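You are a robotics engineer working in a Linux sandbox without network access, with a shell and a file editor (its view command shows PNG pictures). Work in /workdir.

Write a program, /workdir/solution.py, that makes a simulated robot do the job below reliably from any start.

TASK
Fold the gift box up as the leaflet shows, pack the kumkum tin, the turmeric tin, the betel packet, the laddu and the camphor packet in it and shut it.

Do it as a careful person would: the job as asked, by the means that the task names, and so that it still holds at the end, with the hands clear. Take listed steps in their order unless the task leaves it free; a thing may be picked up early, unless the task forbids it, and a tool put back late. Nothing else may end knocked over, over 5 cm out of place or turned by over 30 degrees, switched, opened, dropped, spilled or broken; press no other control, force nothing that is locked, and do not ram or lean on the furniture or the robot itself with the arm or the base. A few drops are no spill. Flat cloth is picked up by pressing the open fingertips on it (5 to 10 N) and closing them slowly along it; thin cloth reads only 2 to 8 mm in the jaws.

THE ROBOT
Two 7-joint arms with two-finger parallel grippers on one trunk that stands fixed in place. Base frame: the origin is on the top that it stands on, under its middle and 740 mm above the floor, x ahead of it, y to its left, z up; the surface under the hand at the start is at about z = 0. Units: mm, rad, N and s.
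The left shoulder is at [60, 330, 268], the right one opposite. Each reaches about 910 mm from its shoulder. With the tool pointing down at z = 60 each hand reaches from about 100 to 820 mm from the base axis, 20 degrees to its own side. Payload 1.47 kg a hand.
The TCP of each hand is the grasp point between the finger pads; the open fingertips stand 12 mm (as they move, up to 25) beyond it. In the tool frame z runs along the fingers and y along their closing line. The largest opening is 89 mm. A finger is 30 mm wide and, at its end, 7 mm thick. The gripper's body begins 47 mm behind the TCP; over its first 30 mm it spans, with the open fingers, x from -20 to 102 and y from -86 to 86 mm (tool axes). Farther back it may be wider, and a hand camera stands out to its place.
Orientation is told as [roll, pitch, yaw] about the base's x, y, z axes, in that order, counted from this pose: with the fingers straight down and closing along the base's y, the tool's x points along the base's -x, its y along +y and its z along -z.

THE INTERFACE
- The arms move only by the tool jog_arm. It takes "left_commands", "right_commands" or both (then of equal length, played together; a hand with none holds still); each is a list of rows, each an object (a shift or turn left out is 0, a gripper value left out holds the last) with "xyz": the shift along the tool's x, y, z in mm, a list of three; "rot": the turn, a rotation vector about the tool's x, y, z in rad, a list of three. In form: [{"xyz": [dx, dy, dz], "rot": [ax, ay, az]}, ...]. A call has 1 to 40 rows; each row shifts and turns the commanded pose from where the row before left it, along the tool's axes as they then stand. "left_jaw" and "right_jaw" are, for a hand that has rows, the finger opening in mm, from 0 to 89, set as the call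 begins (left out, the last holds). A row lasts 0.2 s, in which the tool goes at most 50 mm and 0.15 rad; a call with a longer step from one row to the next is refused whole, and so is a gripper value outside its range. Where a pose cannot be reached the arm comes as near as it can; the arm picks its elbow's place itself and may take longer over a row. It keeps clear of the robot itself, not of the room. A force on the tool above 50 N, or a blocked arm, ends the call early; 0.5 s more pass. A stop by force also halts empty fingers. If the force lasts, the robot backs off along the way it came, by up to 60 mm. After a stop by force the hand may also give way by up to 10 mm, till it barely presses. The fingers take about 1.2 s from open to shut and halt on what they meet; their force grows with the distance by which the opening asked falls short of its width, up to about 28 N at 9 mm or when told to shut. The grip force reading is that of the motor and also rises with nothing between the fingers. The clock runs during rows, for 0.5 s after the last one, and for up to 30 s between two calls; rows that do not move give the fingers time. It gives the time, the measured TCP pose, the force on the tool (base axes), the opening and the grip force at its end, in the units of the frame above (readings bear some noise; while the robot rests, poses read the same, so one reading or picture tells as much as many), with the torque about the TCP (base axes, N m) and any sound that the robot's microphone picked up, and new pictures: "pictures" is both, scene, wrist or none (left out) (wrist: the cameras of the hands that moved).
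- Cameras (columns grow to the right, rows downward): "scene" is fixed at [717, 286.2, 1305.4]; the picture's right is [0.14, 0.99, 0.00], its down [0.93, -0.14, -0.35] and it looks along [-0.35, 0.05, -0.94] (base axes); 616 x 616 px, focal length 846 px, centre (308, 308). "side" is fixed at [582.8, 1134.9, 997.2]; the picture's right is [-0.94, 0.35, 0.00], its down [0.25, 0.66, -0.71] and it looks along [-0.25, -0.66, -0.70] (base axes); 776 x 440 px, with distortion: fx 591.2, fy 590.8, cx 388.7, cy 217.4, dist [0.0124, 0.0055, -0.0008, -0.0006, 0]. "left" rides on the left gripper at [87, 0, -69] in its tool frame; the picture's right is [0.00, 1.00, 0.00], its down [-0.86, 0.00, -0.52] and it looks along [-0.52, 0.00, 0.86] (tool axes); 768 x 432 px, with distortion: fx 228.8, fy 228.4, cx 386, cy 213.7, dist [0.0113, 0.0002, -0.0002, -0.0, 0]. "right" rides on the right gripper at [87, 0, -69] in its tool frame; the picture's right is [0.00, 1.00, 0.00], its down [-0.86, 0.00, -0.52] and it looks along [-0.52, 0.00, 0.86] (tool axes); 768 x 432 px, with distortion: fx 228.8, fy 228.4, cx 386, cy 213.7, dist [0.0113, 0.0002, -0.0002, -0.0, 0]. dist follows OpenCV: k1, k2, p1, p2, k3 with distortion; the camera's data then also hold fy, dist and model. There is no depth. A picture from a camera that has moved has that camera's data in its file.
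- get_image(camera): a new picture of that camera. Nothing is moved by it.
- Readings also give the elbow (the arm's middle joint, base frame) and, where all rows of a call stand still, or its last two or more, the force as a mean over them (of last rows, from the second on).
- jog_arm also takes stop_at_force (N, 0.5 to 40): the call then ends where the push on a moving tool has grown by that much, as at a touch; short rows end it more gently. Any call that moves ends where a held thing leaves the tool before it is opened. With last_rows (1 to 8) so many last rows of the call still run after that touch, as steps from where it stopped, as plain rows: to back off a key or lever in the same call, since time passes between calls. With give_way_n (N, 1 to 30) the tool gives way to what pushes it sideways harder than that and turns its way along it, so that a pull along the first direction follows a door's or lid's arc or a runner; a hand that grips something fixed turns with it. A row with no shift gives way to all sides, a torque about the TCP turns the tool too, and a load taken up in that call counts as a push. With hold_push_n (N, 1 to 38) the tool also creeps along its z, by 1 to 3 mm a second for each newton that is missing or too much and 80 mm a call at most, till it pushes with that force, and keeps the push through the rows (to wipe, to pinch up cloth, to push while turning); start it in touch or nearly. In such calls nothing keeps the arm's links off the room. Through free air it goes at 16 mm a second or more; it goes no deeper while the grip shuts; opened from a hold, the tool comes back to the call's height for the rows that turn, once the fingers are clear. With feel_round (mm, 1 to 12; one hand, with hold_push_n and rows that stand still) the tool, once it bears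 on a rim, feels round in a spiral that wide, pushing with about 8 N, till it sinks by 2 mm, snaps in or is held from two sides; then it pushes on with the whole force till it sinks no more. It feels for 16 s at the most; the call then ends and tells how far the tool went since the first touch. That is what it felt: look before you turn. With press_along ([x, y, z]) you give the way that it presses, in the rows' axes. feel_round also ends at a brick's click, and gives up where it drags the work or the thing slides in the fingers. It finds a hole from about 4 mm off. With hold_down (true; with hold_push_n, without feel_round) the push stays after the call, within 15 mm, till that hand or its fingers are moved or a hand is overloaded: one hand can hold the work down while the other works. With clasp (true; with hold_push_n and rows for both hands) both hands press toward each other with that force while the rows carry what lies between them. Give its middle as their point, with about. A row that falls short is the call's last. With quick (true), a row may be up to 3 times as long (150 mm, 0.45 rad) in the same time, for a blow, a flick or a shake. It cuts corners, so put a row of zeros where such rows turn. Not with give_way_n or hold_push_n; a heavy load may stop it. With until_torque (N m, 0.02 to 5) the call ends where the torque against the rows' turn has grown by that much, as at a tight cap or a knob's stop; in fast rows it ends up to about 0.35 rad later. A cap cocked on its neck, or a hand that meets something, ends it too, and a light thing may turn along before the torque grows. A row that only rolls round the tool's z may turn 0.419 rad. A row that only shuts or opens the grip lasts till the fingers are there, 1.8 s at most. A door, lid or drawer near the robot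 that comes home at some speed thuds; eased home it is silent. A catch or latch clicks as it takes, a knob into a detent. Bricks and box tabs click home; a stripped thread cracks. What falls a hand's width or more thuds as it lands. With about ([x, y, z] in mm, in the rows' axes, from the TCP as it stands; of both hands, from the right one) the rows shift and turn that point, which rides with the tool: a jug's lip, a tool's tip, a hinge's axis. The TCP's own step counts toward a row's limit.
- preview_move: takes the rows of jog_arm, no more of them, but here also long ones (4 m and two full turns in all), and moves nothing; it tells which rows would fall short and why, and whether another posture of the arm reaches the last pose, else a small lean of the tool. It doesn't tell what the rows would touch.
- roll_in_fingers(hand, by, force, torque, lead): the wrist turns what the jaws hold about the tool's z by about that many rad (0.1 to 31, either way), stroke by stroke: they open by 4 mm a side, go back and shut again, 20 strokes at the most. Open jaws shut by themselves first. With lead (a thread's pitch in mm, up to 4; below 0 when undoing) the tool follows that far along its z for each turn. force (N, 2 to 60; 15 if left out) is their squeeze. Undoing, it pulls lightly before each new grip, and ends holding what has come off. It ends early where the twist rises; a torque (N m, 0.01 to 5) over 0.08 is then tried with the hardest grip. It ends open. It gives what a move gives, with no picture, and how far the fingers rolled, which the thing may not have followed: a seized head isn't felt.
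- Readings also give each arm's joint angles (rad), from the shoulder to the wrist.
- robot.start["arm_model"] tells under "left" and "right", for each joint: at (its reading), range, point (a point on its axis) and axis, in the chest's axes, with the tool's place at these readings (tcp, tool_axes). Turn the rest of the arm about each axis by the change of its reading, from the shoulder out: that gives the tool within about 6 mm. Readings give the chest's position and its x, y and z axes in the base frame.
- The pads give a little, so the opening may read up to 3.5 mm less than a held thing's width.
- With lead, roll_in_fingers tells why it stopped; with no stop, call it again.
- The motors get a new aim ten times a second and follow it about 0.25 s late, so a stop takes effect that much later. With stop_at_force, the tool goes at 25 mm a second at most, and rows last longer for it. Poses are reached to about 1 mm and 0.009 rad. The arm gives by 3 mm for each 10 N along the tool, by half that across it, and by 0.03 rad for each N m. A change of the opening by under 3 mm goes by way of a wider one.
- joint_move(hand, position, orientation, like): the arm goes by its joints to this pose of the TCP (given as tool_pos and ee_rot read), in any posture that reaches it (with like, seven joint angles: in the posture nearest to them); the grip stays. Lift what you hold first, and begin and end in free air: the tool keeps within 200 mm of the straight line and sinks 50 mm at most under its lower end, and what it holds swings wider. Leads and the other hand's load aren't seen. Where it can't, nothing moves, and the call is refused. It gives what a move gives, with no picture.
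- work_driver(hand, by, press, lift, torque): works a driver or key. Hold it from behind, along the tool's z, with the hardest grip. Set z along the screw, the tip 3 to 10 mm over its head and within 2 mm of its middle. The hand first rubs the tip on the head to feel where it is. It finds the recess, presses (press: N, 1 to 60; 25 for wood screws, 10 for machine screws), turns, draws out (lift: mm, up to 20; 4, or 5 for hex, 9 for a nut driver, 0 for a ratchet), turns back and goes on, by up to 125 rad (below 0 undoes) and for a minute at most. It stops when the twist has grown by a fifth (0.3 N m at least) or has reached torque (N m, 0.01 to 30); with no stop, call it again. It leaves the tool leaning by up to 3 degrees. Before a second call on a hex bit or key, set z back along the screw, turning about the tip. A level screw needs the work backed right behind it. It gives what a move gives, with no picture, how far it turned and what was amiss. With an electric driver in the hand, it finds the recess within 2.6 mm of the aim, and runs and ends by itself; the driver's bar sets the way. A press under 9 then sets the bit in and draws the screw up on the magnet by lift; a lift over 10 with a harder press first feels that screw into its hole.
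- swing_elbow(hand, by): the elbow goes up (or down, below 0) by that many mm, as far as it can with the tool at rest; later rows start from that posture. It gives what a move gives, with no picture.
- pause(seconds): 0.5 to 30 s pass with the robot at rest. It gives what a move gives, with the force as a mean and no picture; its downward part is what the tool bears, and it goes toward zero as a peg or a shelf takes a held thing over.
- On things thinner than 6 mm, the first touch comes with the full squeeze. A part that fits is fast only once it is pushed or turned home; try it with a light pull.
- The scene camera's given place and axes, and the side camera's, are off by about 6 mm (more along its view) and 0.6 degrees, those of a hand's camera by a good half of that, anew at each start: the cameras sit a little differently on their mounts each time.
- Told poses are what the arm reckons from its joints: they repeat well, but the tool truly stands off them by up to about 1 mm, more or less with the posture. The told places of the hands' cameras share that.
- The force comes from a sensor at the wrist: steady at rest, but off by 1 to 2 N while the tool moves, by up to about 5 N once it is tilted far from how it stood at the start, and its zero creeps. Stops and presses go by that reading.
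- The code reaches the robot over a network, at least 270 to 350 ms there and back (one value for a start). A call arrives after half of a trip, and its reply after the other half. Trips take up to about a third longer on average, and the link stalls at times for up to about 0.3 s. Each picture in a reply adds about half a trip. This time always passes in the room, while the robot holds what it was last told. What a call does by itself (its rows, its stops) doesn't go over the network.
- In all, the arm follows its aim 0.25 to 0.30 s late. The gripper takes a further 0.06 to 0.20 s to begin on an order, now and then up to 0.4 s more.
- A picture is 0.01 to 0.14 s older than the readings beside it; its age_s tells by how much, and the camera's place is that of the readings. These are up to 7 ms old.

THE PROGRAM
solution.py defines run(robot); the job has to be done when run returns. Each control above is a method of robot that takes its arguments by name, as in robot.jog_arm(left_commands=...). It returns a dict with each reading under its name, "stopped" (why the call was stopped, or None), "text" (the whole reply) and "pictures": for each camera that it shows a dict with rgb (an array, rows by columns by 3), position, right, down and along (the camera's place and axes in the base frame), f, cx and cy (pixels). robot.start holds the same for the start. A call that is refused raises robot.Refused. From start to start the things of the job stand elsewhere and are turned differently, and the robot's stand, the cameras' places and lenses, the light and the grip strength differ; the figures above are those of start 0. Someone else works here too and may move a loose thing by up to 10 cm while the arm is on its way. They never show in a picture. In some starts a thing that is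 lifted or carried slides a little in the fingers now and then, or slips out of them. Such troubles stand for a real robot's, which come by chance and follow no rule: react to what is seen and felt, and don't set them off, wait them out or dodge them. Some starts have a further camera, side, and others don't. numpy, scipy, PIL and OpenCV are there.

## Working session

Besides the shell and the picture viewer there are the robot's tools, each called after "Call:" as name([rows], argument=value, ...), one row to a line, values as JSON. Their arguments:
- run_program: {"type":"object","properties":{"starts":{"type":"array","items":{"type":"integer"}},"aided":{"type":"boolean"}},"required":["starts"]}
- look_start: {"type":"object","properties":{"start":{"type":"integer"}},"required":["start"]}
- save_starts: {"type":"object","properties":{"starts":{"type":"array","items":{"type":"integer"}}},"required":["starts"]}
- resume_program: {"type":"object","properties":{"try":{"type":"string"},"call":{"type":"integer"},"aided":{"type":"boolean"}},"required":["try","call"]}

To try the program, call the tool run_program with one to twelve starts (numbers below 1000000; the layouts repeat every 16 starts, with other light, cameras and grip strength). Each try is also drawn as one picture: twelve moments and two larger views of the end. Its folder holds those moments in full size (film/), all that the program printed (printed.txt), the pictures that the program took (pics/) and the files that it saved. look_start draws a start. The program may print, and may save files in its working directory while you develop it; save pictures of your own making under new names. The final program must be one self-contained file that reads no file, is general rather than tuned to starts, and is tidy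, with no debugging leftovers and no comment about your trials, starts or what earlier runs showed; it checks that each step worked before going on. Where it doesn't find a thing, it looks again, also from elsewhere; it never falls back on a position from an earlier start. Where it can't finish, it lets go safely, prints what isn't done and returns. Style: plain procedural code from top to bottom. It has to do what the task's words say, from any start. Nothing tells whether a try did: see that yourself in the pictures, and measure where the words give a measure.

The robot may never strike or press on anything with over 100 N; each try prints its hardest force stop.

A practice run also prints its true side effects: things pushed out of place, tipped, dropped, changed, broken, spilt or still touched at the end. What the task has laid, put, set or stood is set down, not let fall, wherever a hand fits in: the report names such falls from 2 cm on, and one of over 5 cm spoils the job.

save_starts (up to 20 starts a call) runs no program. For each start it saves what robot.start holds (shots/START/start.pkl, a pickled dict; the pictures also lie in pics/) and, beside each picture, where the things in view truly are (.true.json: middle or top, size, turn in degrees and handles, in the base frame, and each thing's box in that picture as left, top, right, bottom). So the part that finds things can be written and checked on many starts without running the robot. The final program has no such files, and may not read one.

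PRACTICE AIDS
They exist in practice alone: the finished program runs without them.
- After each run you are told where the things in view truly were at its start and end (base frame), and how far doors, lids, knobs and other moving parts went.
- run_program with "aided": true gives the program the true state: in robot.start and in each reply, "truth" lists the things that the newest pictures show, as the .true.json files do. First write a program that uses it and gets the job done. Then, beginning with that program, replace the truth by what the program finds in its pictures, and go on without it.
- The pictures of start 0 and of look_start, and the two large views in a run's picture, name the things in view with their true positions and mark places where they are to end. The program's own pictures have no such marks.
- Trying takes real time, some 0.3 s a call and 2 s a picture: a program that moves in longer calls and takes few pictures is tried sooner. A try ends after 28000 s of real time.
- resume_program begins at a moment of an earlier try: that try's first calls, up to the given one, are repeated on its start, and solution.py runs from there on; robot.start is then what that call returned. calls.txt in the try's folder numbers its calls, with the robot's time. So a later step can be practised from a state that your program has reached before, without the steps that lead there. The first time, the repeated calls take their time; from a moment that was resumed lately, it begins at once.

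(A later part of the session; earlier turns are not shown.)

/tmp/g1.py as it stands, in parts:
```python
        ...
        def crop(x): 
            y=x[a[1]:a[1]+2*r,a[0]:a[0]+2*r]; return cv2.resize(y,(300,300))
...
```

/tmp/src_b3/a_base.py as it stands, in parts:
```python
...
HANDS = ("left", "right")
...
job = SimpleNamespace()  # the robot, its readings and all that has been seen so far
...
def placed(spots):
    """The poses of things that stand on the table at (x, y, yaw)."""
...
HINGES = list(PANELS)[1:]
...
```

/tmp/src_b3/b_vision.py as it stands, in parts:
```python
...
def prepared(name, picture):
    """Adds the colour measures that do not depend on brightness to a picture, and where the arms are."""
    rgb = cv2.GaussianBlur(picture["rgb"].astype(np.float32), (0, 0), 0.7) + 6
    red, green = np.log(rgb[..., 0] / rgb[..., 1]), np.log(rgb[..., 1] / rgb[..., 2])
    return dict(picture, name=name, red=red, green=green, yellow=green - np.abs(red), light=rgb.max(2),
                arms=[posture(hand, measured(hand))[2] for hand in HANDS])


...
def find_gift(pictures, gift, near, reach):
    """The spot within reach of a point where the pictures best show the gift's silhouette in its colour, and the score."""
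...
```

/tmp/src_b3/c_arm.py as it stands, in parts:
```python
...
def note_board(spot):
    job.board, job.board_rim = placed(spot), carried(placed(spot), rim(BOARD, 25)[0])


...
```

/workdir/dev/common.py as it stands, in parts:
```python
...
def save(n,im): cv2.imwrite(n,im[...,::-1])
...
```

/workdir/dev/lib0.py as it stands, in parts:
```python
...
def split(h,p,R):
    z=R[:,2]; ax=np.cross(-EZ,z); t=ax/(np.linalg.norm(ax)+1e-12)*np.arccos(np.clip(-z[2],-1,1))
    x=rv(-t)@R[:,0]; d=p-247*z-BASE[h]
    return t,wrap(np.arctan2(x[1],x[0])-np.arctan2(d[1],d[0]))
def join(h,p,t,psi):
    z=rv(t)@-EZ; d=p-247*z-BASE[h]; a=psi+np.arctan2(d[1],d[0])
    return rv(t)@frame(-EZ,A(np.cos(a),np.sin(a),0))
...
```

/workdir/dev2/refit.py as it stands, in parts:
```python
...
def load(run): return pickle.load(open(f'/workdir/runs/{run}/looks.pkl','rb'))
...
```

View /workdir/runs/113_start129/film.png

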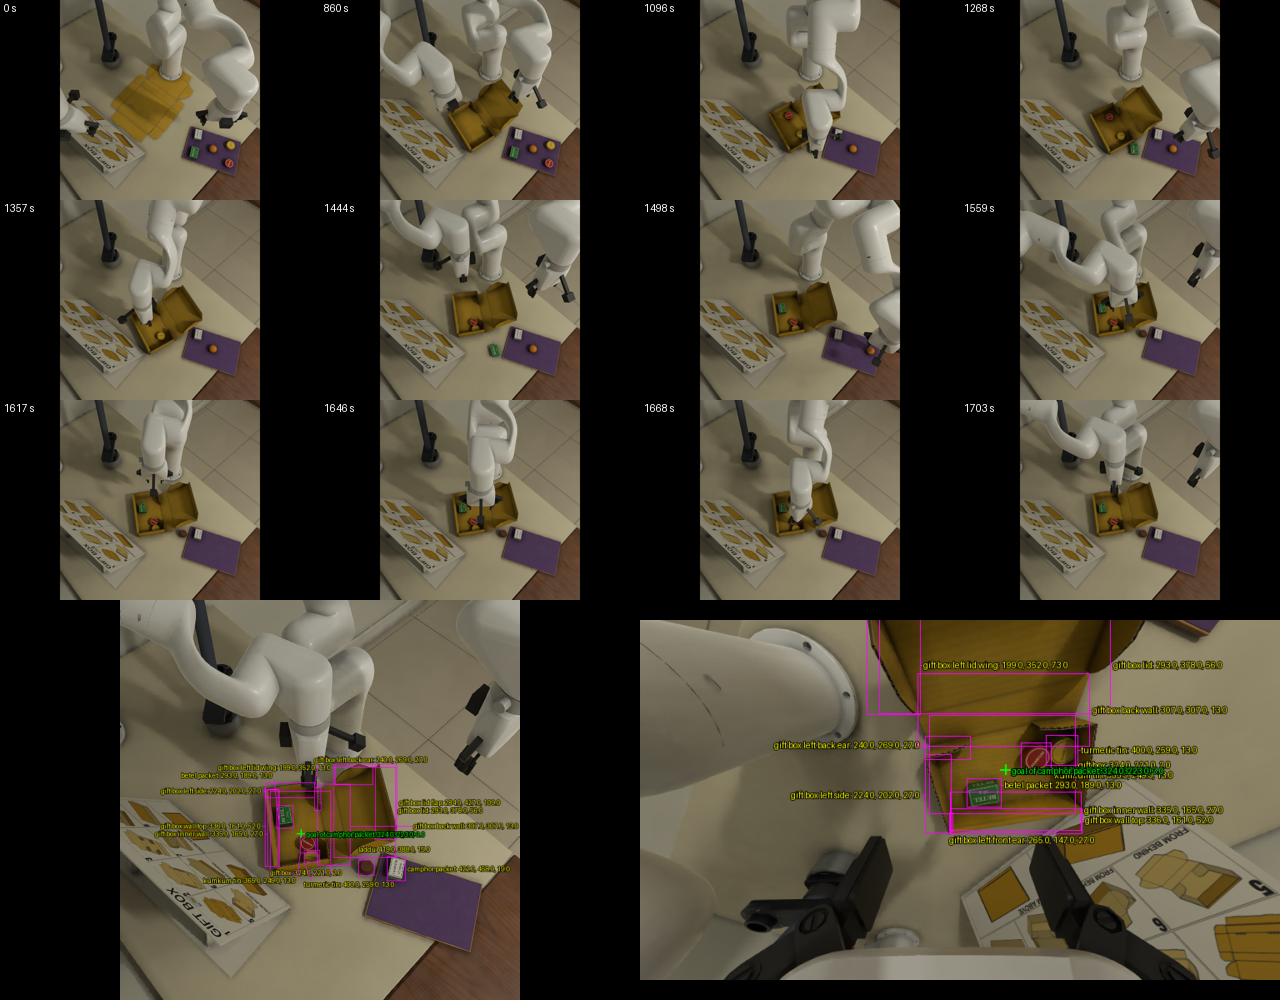

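```bash
cd /workdir; cat > /tmp/sheet2.py <<'E'
import sys,glob
from PIL import Image, ImageDraw
d=sys.argv[1]; names=sys.argv[3:]
W=1800;x=y=h=0
out=Image.new('RGB',(W,3000))
for n in names:
    im=Image.open(f'runs/{d}/pics/{n}.png').convert('RGB')
    if 'scene' not in n: im=im.crop((84,0,684,432))
    else: im=im.resize((450,450))
    ImageDraw.Draw(im).text((4,4),n,fill=(255,0,0))
    if x+im.width>W: x=0;y+=h;h=0
    out.paste(im,(x,y)); x+=im.width; h=max(h,im.height)
out.crop((0,0,W,y+h)).save(sys.argv[2])
E
ls runs/113_start129/pics/*.png | sed 's/.*\///;s/.png//' | awk -F_ '$1>=530' | sort -n | tr '\n' ' '; echo; awk '$2>1000' runs/113_start129/calls.txt | awk '{printf "%s:%d%s ", $1,$2,substr($4,1,3)}' | cut -c1-3000; echo; ls runs/113_start135/pics/*.png | sed 's/.*\///;s/.png//' | sort -n | tr '\n' ' '; cat runs/113_start129/printed.txt | head -3
```

```text
536_scene 537_left 540_scene 541_left 547_scene 548_left 556_scene 557_left 560_scene 561_left 572_scene 573_left 574_right 576_scene 577_left 579_scene 580_left 583_scene 584_left 592_scene 593_left 594_right 596_scene 597_left 599_scene 600_left 604_scene 605_left 613_scene 614_left 615_right 617_scene 618_left 620_scene 621_left 624_scene 625_left 633_scene 634_left 635_right 637_scene 638_left 642_scene 643_right 646_scene 647_right 655_scene 656_left 657_right 662_scene 663_left 665_scene 666_left 669_scene 670_left 676_scene 677_left 693_scene 694_left 695_right 697_scene 698_left 700_scene 701_left 705_scene 706_left 712_scene 713_left 729_scene 730_left 731_right 734_scene 735_left 737_scene 738_left 741_scene 742_left 748_scene 749_left 765_scene 766_left 767_right 769_scene 770_left 772_scene 773_left 776_scene 777_left 783_scene 784_left 800_scene 801_left 802_right 805_scene 806_left 808_scene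 809_left 812_scene 813_left 821_scene 822_left 823_right 825_scene 826_left 829_scene 830_right 837_scene 838_right 841_scene 842_left 845_scene 846_left 852_scene 853_left 861_scene 862_left 865_scene 866_left 870_scene 871_left 888_scene 889_left 890_right 892_scene 893_left 896_scene 897_right 900_scene 901_right 909_scene 910_left 911_right 915_scene 916_left 918_scene 919_left 922_scene 923_left 944_scene 945_left 946_right 948_scene 949_left 951_scene 952_left 955_scene 956_left 964_scene 965_left 966_right 968_scene 969_left 971_scene 972_left 975_scene 976_left 980_scene 981_left 989_scene 990_left 991_right 994_scene 995_left 998_scene 999_right 
522:1000jog 523:1002jog 524:1004joi 525:1004get 526:1004get 527:1008joi 528:1009jog 529:1009get 530:1010get 531:1012jog 532:1015jog 533:1016jog 534:1018jog 535:1022jog 536:1023jog 537:1024jog 538:1026jog 539:1027jog 540:1028jog 541:1029get 542:1029get 543:1030get 544:1033joi 545:1033get 546:1033get 547:1037joi 548:1037get 549:1037get 550:1040joi 551:1041jog 552:1042get 553:1042get 554:1044jog 555:1045jog 556:1046jog 557:1048jog 558:1049jog 559:1051jog 560:1052jog 561:1053get 562:1053get 563:1054get 564:1057joi 565:1057get 566:1058get 567:1063joi 568:1063get 569:1063get 570:1065jog 571:1067joi 572:1069jog 573:1069get 574:1070get 575:1071jog 576:1073jog 577:1074jog 578:1075jog 579:1076jog 580:1078jog 581:1080jog 582:1080get 583:1080get 584:1081get 585:1084joi 586:1085get 587:1085get 588:1090joi 589:1090get 590:1091get 591:1094joi 592:1095jog 593:1095get 594:1096get 595:1097jog 596:1099jog 597:1100jog 598:1101jog 599:1102jog 600:1104jog 601:1105jog 602:1106get 603:1106get 604:1107get 605:1110joi 606:1110get 607:1111get 608:1113joi 609:1115joi 610:1117joi 611:1117get 612:1118get 613:1120joi 614:1122jog 615:1122get 616:1123get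 617:1124jog 618:1126jog 619:1127jog 620:1128jog 621:1129jog 622:1131jog 623:1133jog 624:1133get 625:1134get 626:1134get 627:1136jog 628:1139joi 629:1140joi 630:1142joi 631:1143get 632:1143get 633:1148joi 634:1148get 635:1149get 636:1153joi 637:1155jog 638:1155get 639:1155get 640:1157jog 641:1160jog 642:1162jog 643:1164jog 644:1170jog 645:1170get 646:1171get 647:1172jog 648:1175jog 649:1177jog 650:1178jog 651:1184jog 652:1185jog 653:1188jog 654:1192jog 655:1193jog 656:1195jog 657:1197jog 658:1198jog 659:1199jog 660:1201jog 661:1202jog 662:1202get 663:1203get 664:1203get 665:1206joi 666:1206get 667:1207get 668:1210joi 669:1210get 670:1211get 671:1213jog 672:1215joi 673:1216jog 674:1217get 675:1217get 676:1219jog 677:1222jog 678:1224jog 679:1226jog 680:1232jog 681:1232get 682:1233get 683:1235jog 684:1237jog 685:1238jog 686:1240jog 687:1246jog 688:1247jog 689:1250jog 690:1252jog 691:1254jog 692:1255jog 693:1257jog 694:1258jog 695:1259jog 696:1261jog 697:1262jog 698:1262get 699:1263get 700:1263get 701:1265jog 702:1267joi 703:1267get 704:1268get 705:1274joi 706:1274get 707:1275get 708:1279joi 709:1280jog 710:1281get 711:1281get 712:1284jog 713:1286jog 714:1289jog 715:1290jog 716:1296jog 717:1297get 718:1297get 719:1299jog 720:1302jog 721:1303jog 722:1304jog 723:1310jog 724:1311jog 725:1314jog 726:1318jog 727:1319jog 728:1321jog 729:1323jog 730:1324jog 731:1325jog 732:1327jog 733:1328jog 734:1328get 735:1328get 736:1329get 737:1332joi 738:1332get 739:1333get 740:1336joi 741:1337get 742:1337get 743:1340joi 744:1341jog 745:1341get 746:1342get 747:1344jog 748:1346jog 749:1348jog 750:1350jog 751:1356jog 752:1356get 753:1357get 754:1358jog 755:1361jog 756:1362jog 757:1363jog 758:1370jog 759:1371jog 760:1375jog 761:1378jog 762:1379jog 763:1381jog 764:1382jog 765:1384jog 766:1385jog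 767:1387jog 768:1388jog 769:1388get 770:1388get 771:1389get 

000_left 000_right 000_scene 000_side 006_left 008_left 011_left 013_scene 014_scene 015_left 025_scene 026_left 029_scene 030_left 041_scene 042_left 056_scene 057_left 059_scene 060_left 079_scene 080_left 086_right 089_right 092_right 094_scene 095_scene 096_right 104_scene 105_right 107_scene 108_right 119_scene 120_right 131_scene 132_right 135_scene 136_right 153_scene 154_right 156_scene 157_right 166_scene 167_right 172_scene 173_left 174_right 176_scene 177_right 186_scene 187_right 191_scene 192_left 201_scene 202_left 203_right 205_scene 206_left 215_scene 216_left 217_right 220_scene 221_right 230_scene 231_left 232_right 234_scene 235_right 244_scene 245_left 246_right 248_scene 249_right 257_scene 258_right 261_scene 262_left 271_scene 272_left 273_right 275_scene 276_left 285_scene 286_left 287_right 290_scene 291_right 300_scene 301_left 302_right 305_scene 306_left 313_scene 314_left 316_scene 317_left 325_scene 326_left 328_scene 329_left 336_scene 337_left 339_scene 340_left 349_scene 350_left 351_right 353_scene 354_left 363_scene 364_left 365_right 367_scene 368_left 375_scene 376_left 379_scene 380_right 389_scene 390_left 391_right 393_scene 394_right 403_scene 404_left 405_right 407_scene 408_right 417_scene 418_left 419_right 421_scene 422_right 429_scene 430_right 432_scene 433_right 442_scene 443_left 444_right 446_scene 447_right 456_scene 457_left 458_right 461_scene 462_left 471_scene 472_left 473_right 476_scene 477_right 484_scene 485_right 487_scene 488_right Trying again, as the right hand stopped short: out of reach.
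Trying again, as the left hand stopped short: stopped in row 16 (left hand): the held thing left the tool; the commanded pose is now the measured one.
Trying again, as the fingers met something above the betel packet.
```

```bash
cd /workdir; python3 /tmp/sheet2.py 113_start129 /tmp/v1.png 537_left 548_left 557_left 561_left 573_left 584_left 593_left 605_left 647_right 670_left 677_left 713_left; python3 /tmp/sheet2.py 113_start135 /tmp/v2.png 156_scene 166_scene 172_scene 176_scene 157_right 167_right 173_left 174_right 177_right 187_right 191_scene 192_left 202_left 203_right
```

```text
(no output)
```

View /tmp/v1.png

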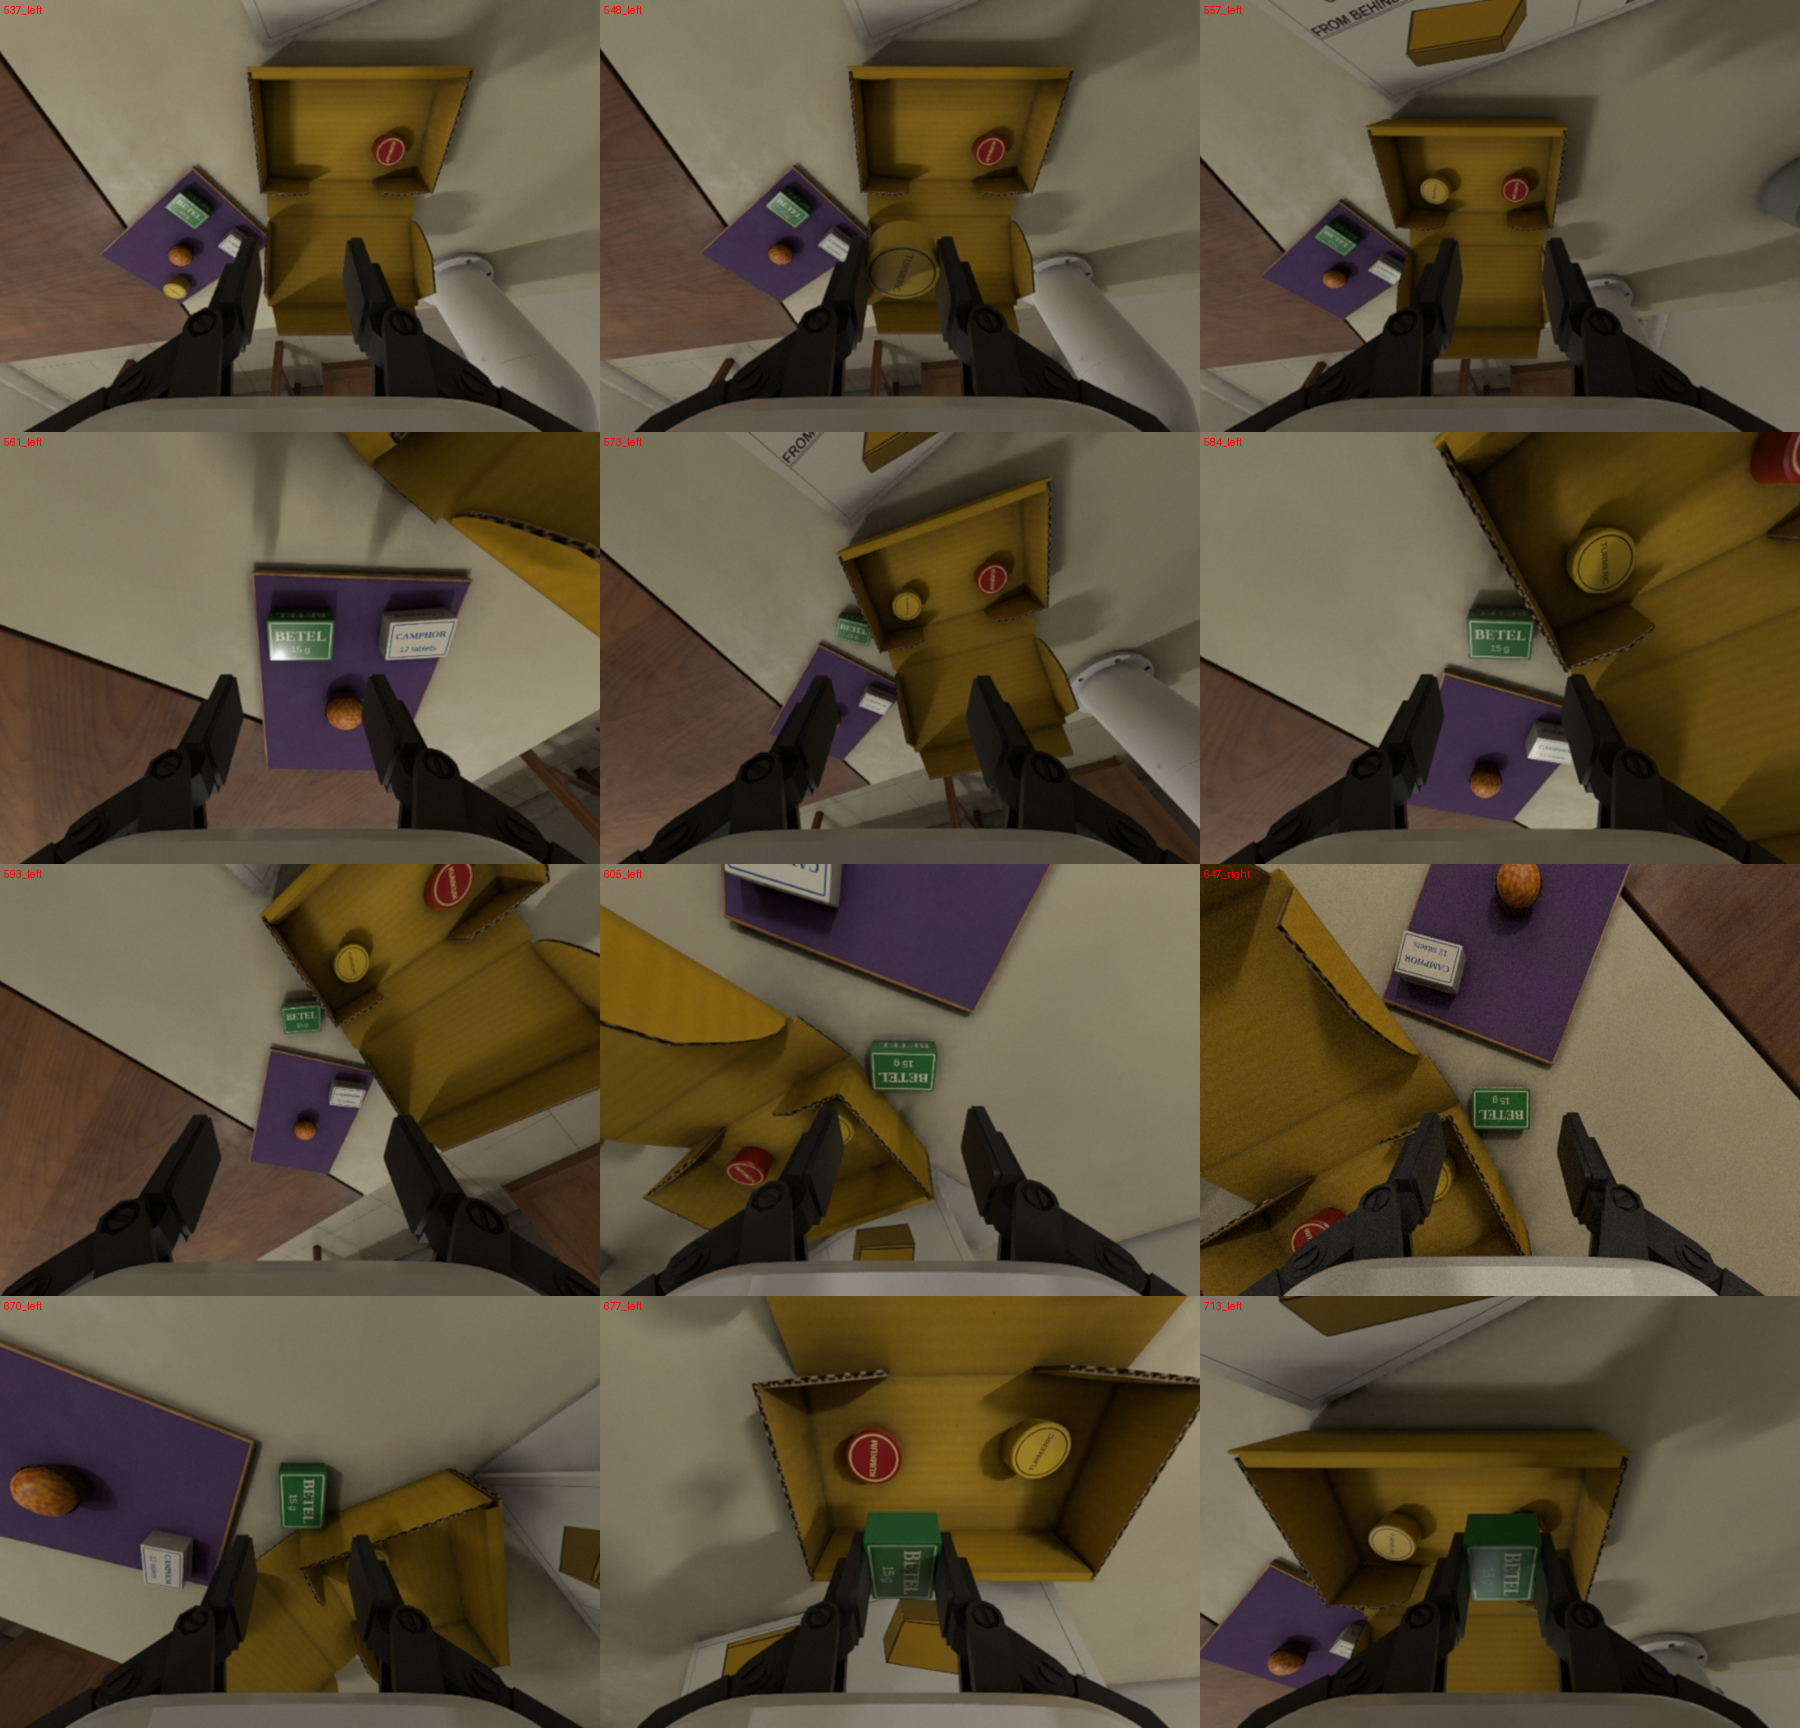

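View /tmp/v2.png

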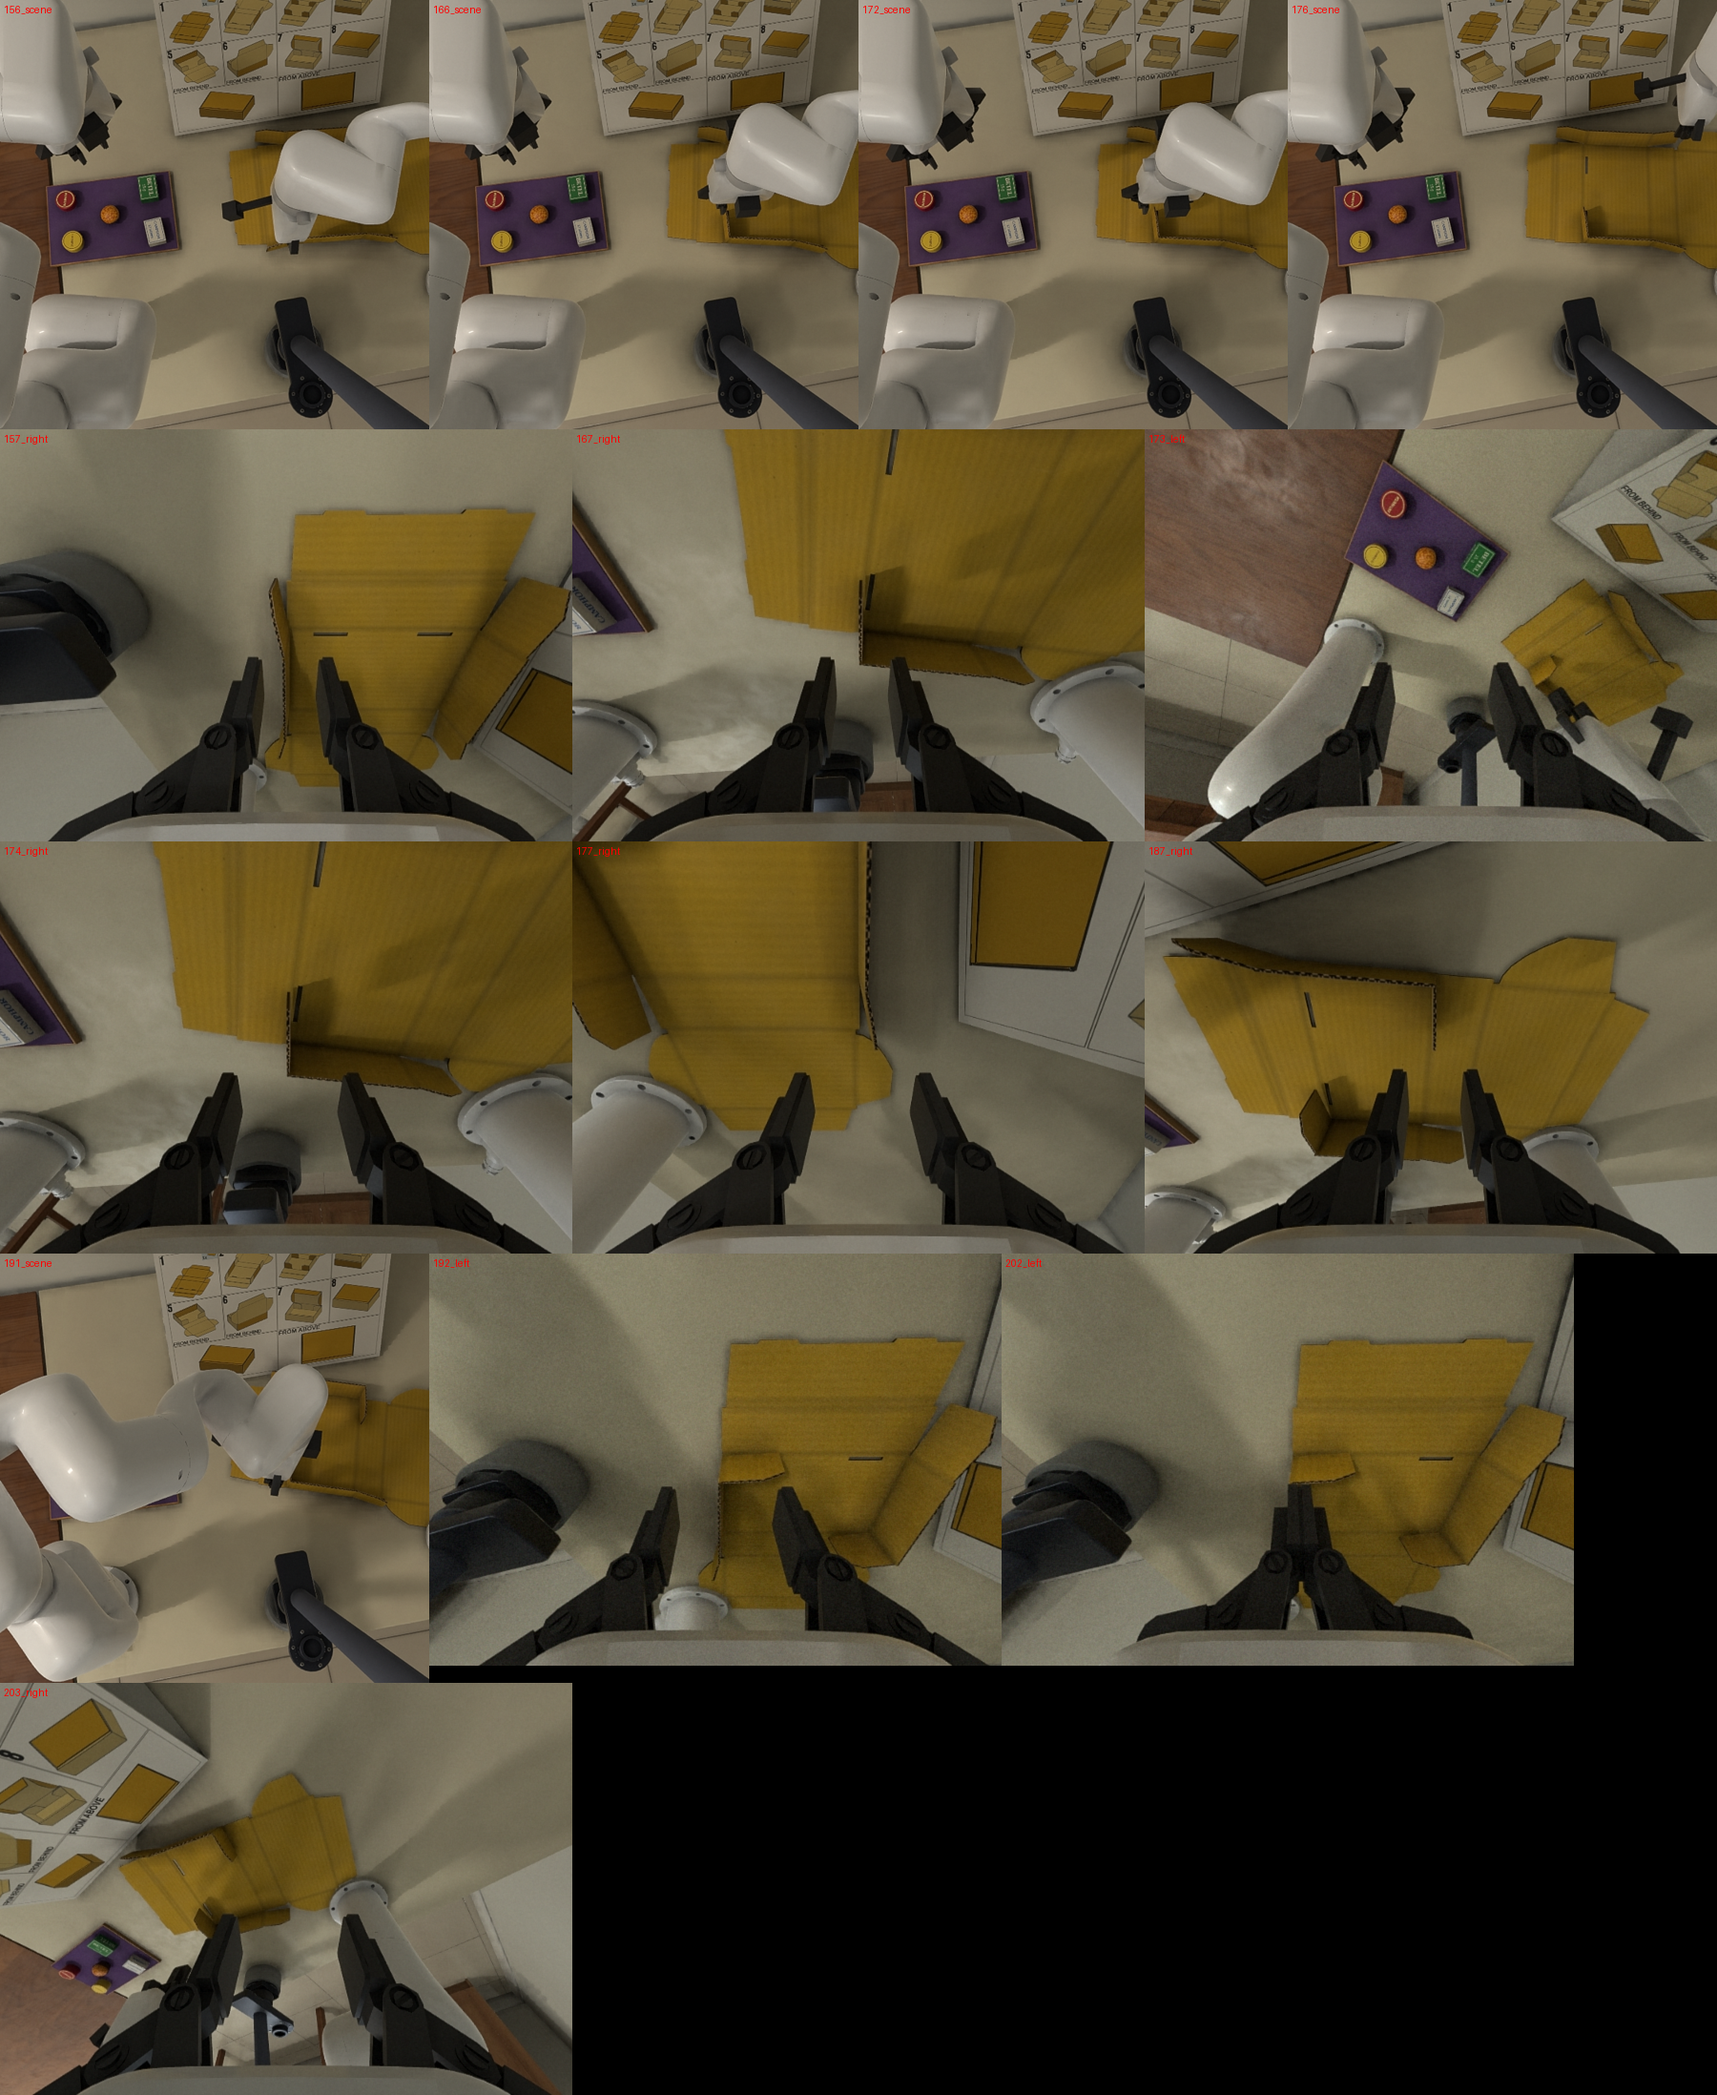

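```bash
cd /workdir; cat > /tmp/lad.py <<'E'
import glob,json,sys
exec("".join(open(f).read() for f in sorted(glob.glob('/workdir/src/*.py'))))
from PIL import Image
np.set_printoptions(precision=1,suppress=True)
def pic(n):
    d=json.load(open(f'runs/113_start129/pics/{n}.json')); d=d.get('camera',d) if 'position' not in d else d
    p={k:(np.array(v) if isinstance(v,list) else v) for k,v in d.items()}; p['rgb']=np.array(Image.open(f'runs/113_start129/pics/{n}.png').convert('RGB'))
    return prepared(n.split('_')[1],p)
job.readings={f'{h}_{k}':v for h in HANDS for k,v in (('tool_pos',[400,0,300]),('ee_rot',[0,0,0]))}
job.mounts=np.zeros(18); job.spot=np.array([324,221,11.]); job.folds={n:90. for n in HINGES}; job.folds.update(back=27,lid=6,flap=57)
note_board((490,521,162)); job.leaflet=placed((458,-7,-129)); job.room_axes=np.array([[1,0,-1,0],[0,1,0,-1],[0,0,0,0]]); job.table=np.array([900,900,0,900])
job.gifts={}; job.packed=[]
for pair in (('892_scene','893_left'),('915_scene','916_left'),('948_scene','949_left'),('968_scene','969_left')):
    P=[pic(n) for n in pair]
    print(pair,'board',find_gift(P,'laddu',(490,521,0),130),'wide',find_gift(P,'laddu',(407,371,0),420),'true',find_gift(P,'laddu',(419,388,0),14))
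E
python3 /tmp/lad.py; python3 /tmp/sheet2.py 113_start129 /tmp/v1.png 866_left 893_left 897_right 916_left 892_scene 841_scene 805_scene 769_scene
```

```text
('892_scene', '893_left') board (array([582., 531.,  12.]), np.float32(0.068209805)) wide (array([381.5, 220.3,   4. ]), np.float32(0.50672567)) true (None, 0)
('915_scene', '916_left') board (array([353.4, 384.4,   4. ]), np.float32(0.07267384)) wide (array([223.3, 243.3,   0. ]), np.float32(0.54974926)) true (None, 0)
('948_scene', '949_left') board (array([353.4, 386.9,   4. ]), np.float32(0.16704145)) wide (array([364.2, 275.9,  14. ]), np.float32(0.6028858)) true (None, 0)
('968_scene', '969_left') board (array([353.4, 404.6,  10. ]), np.float32(0.07402213)) wide (array([381.5, 222.8,  -9. ]), np.float32(0.58592963)) true (None, 0)
```

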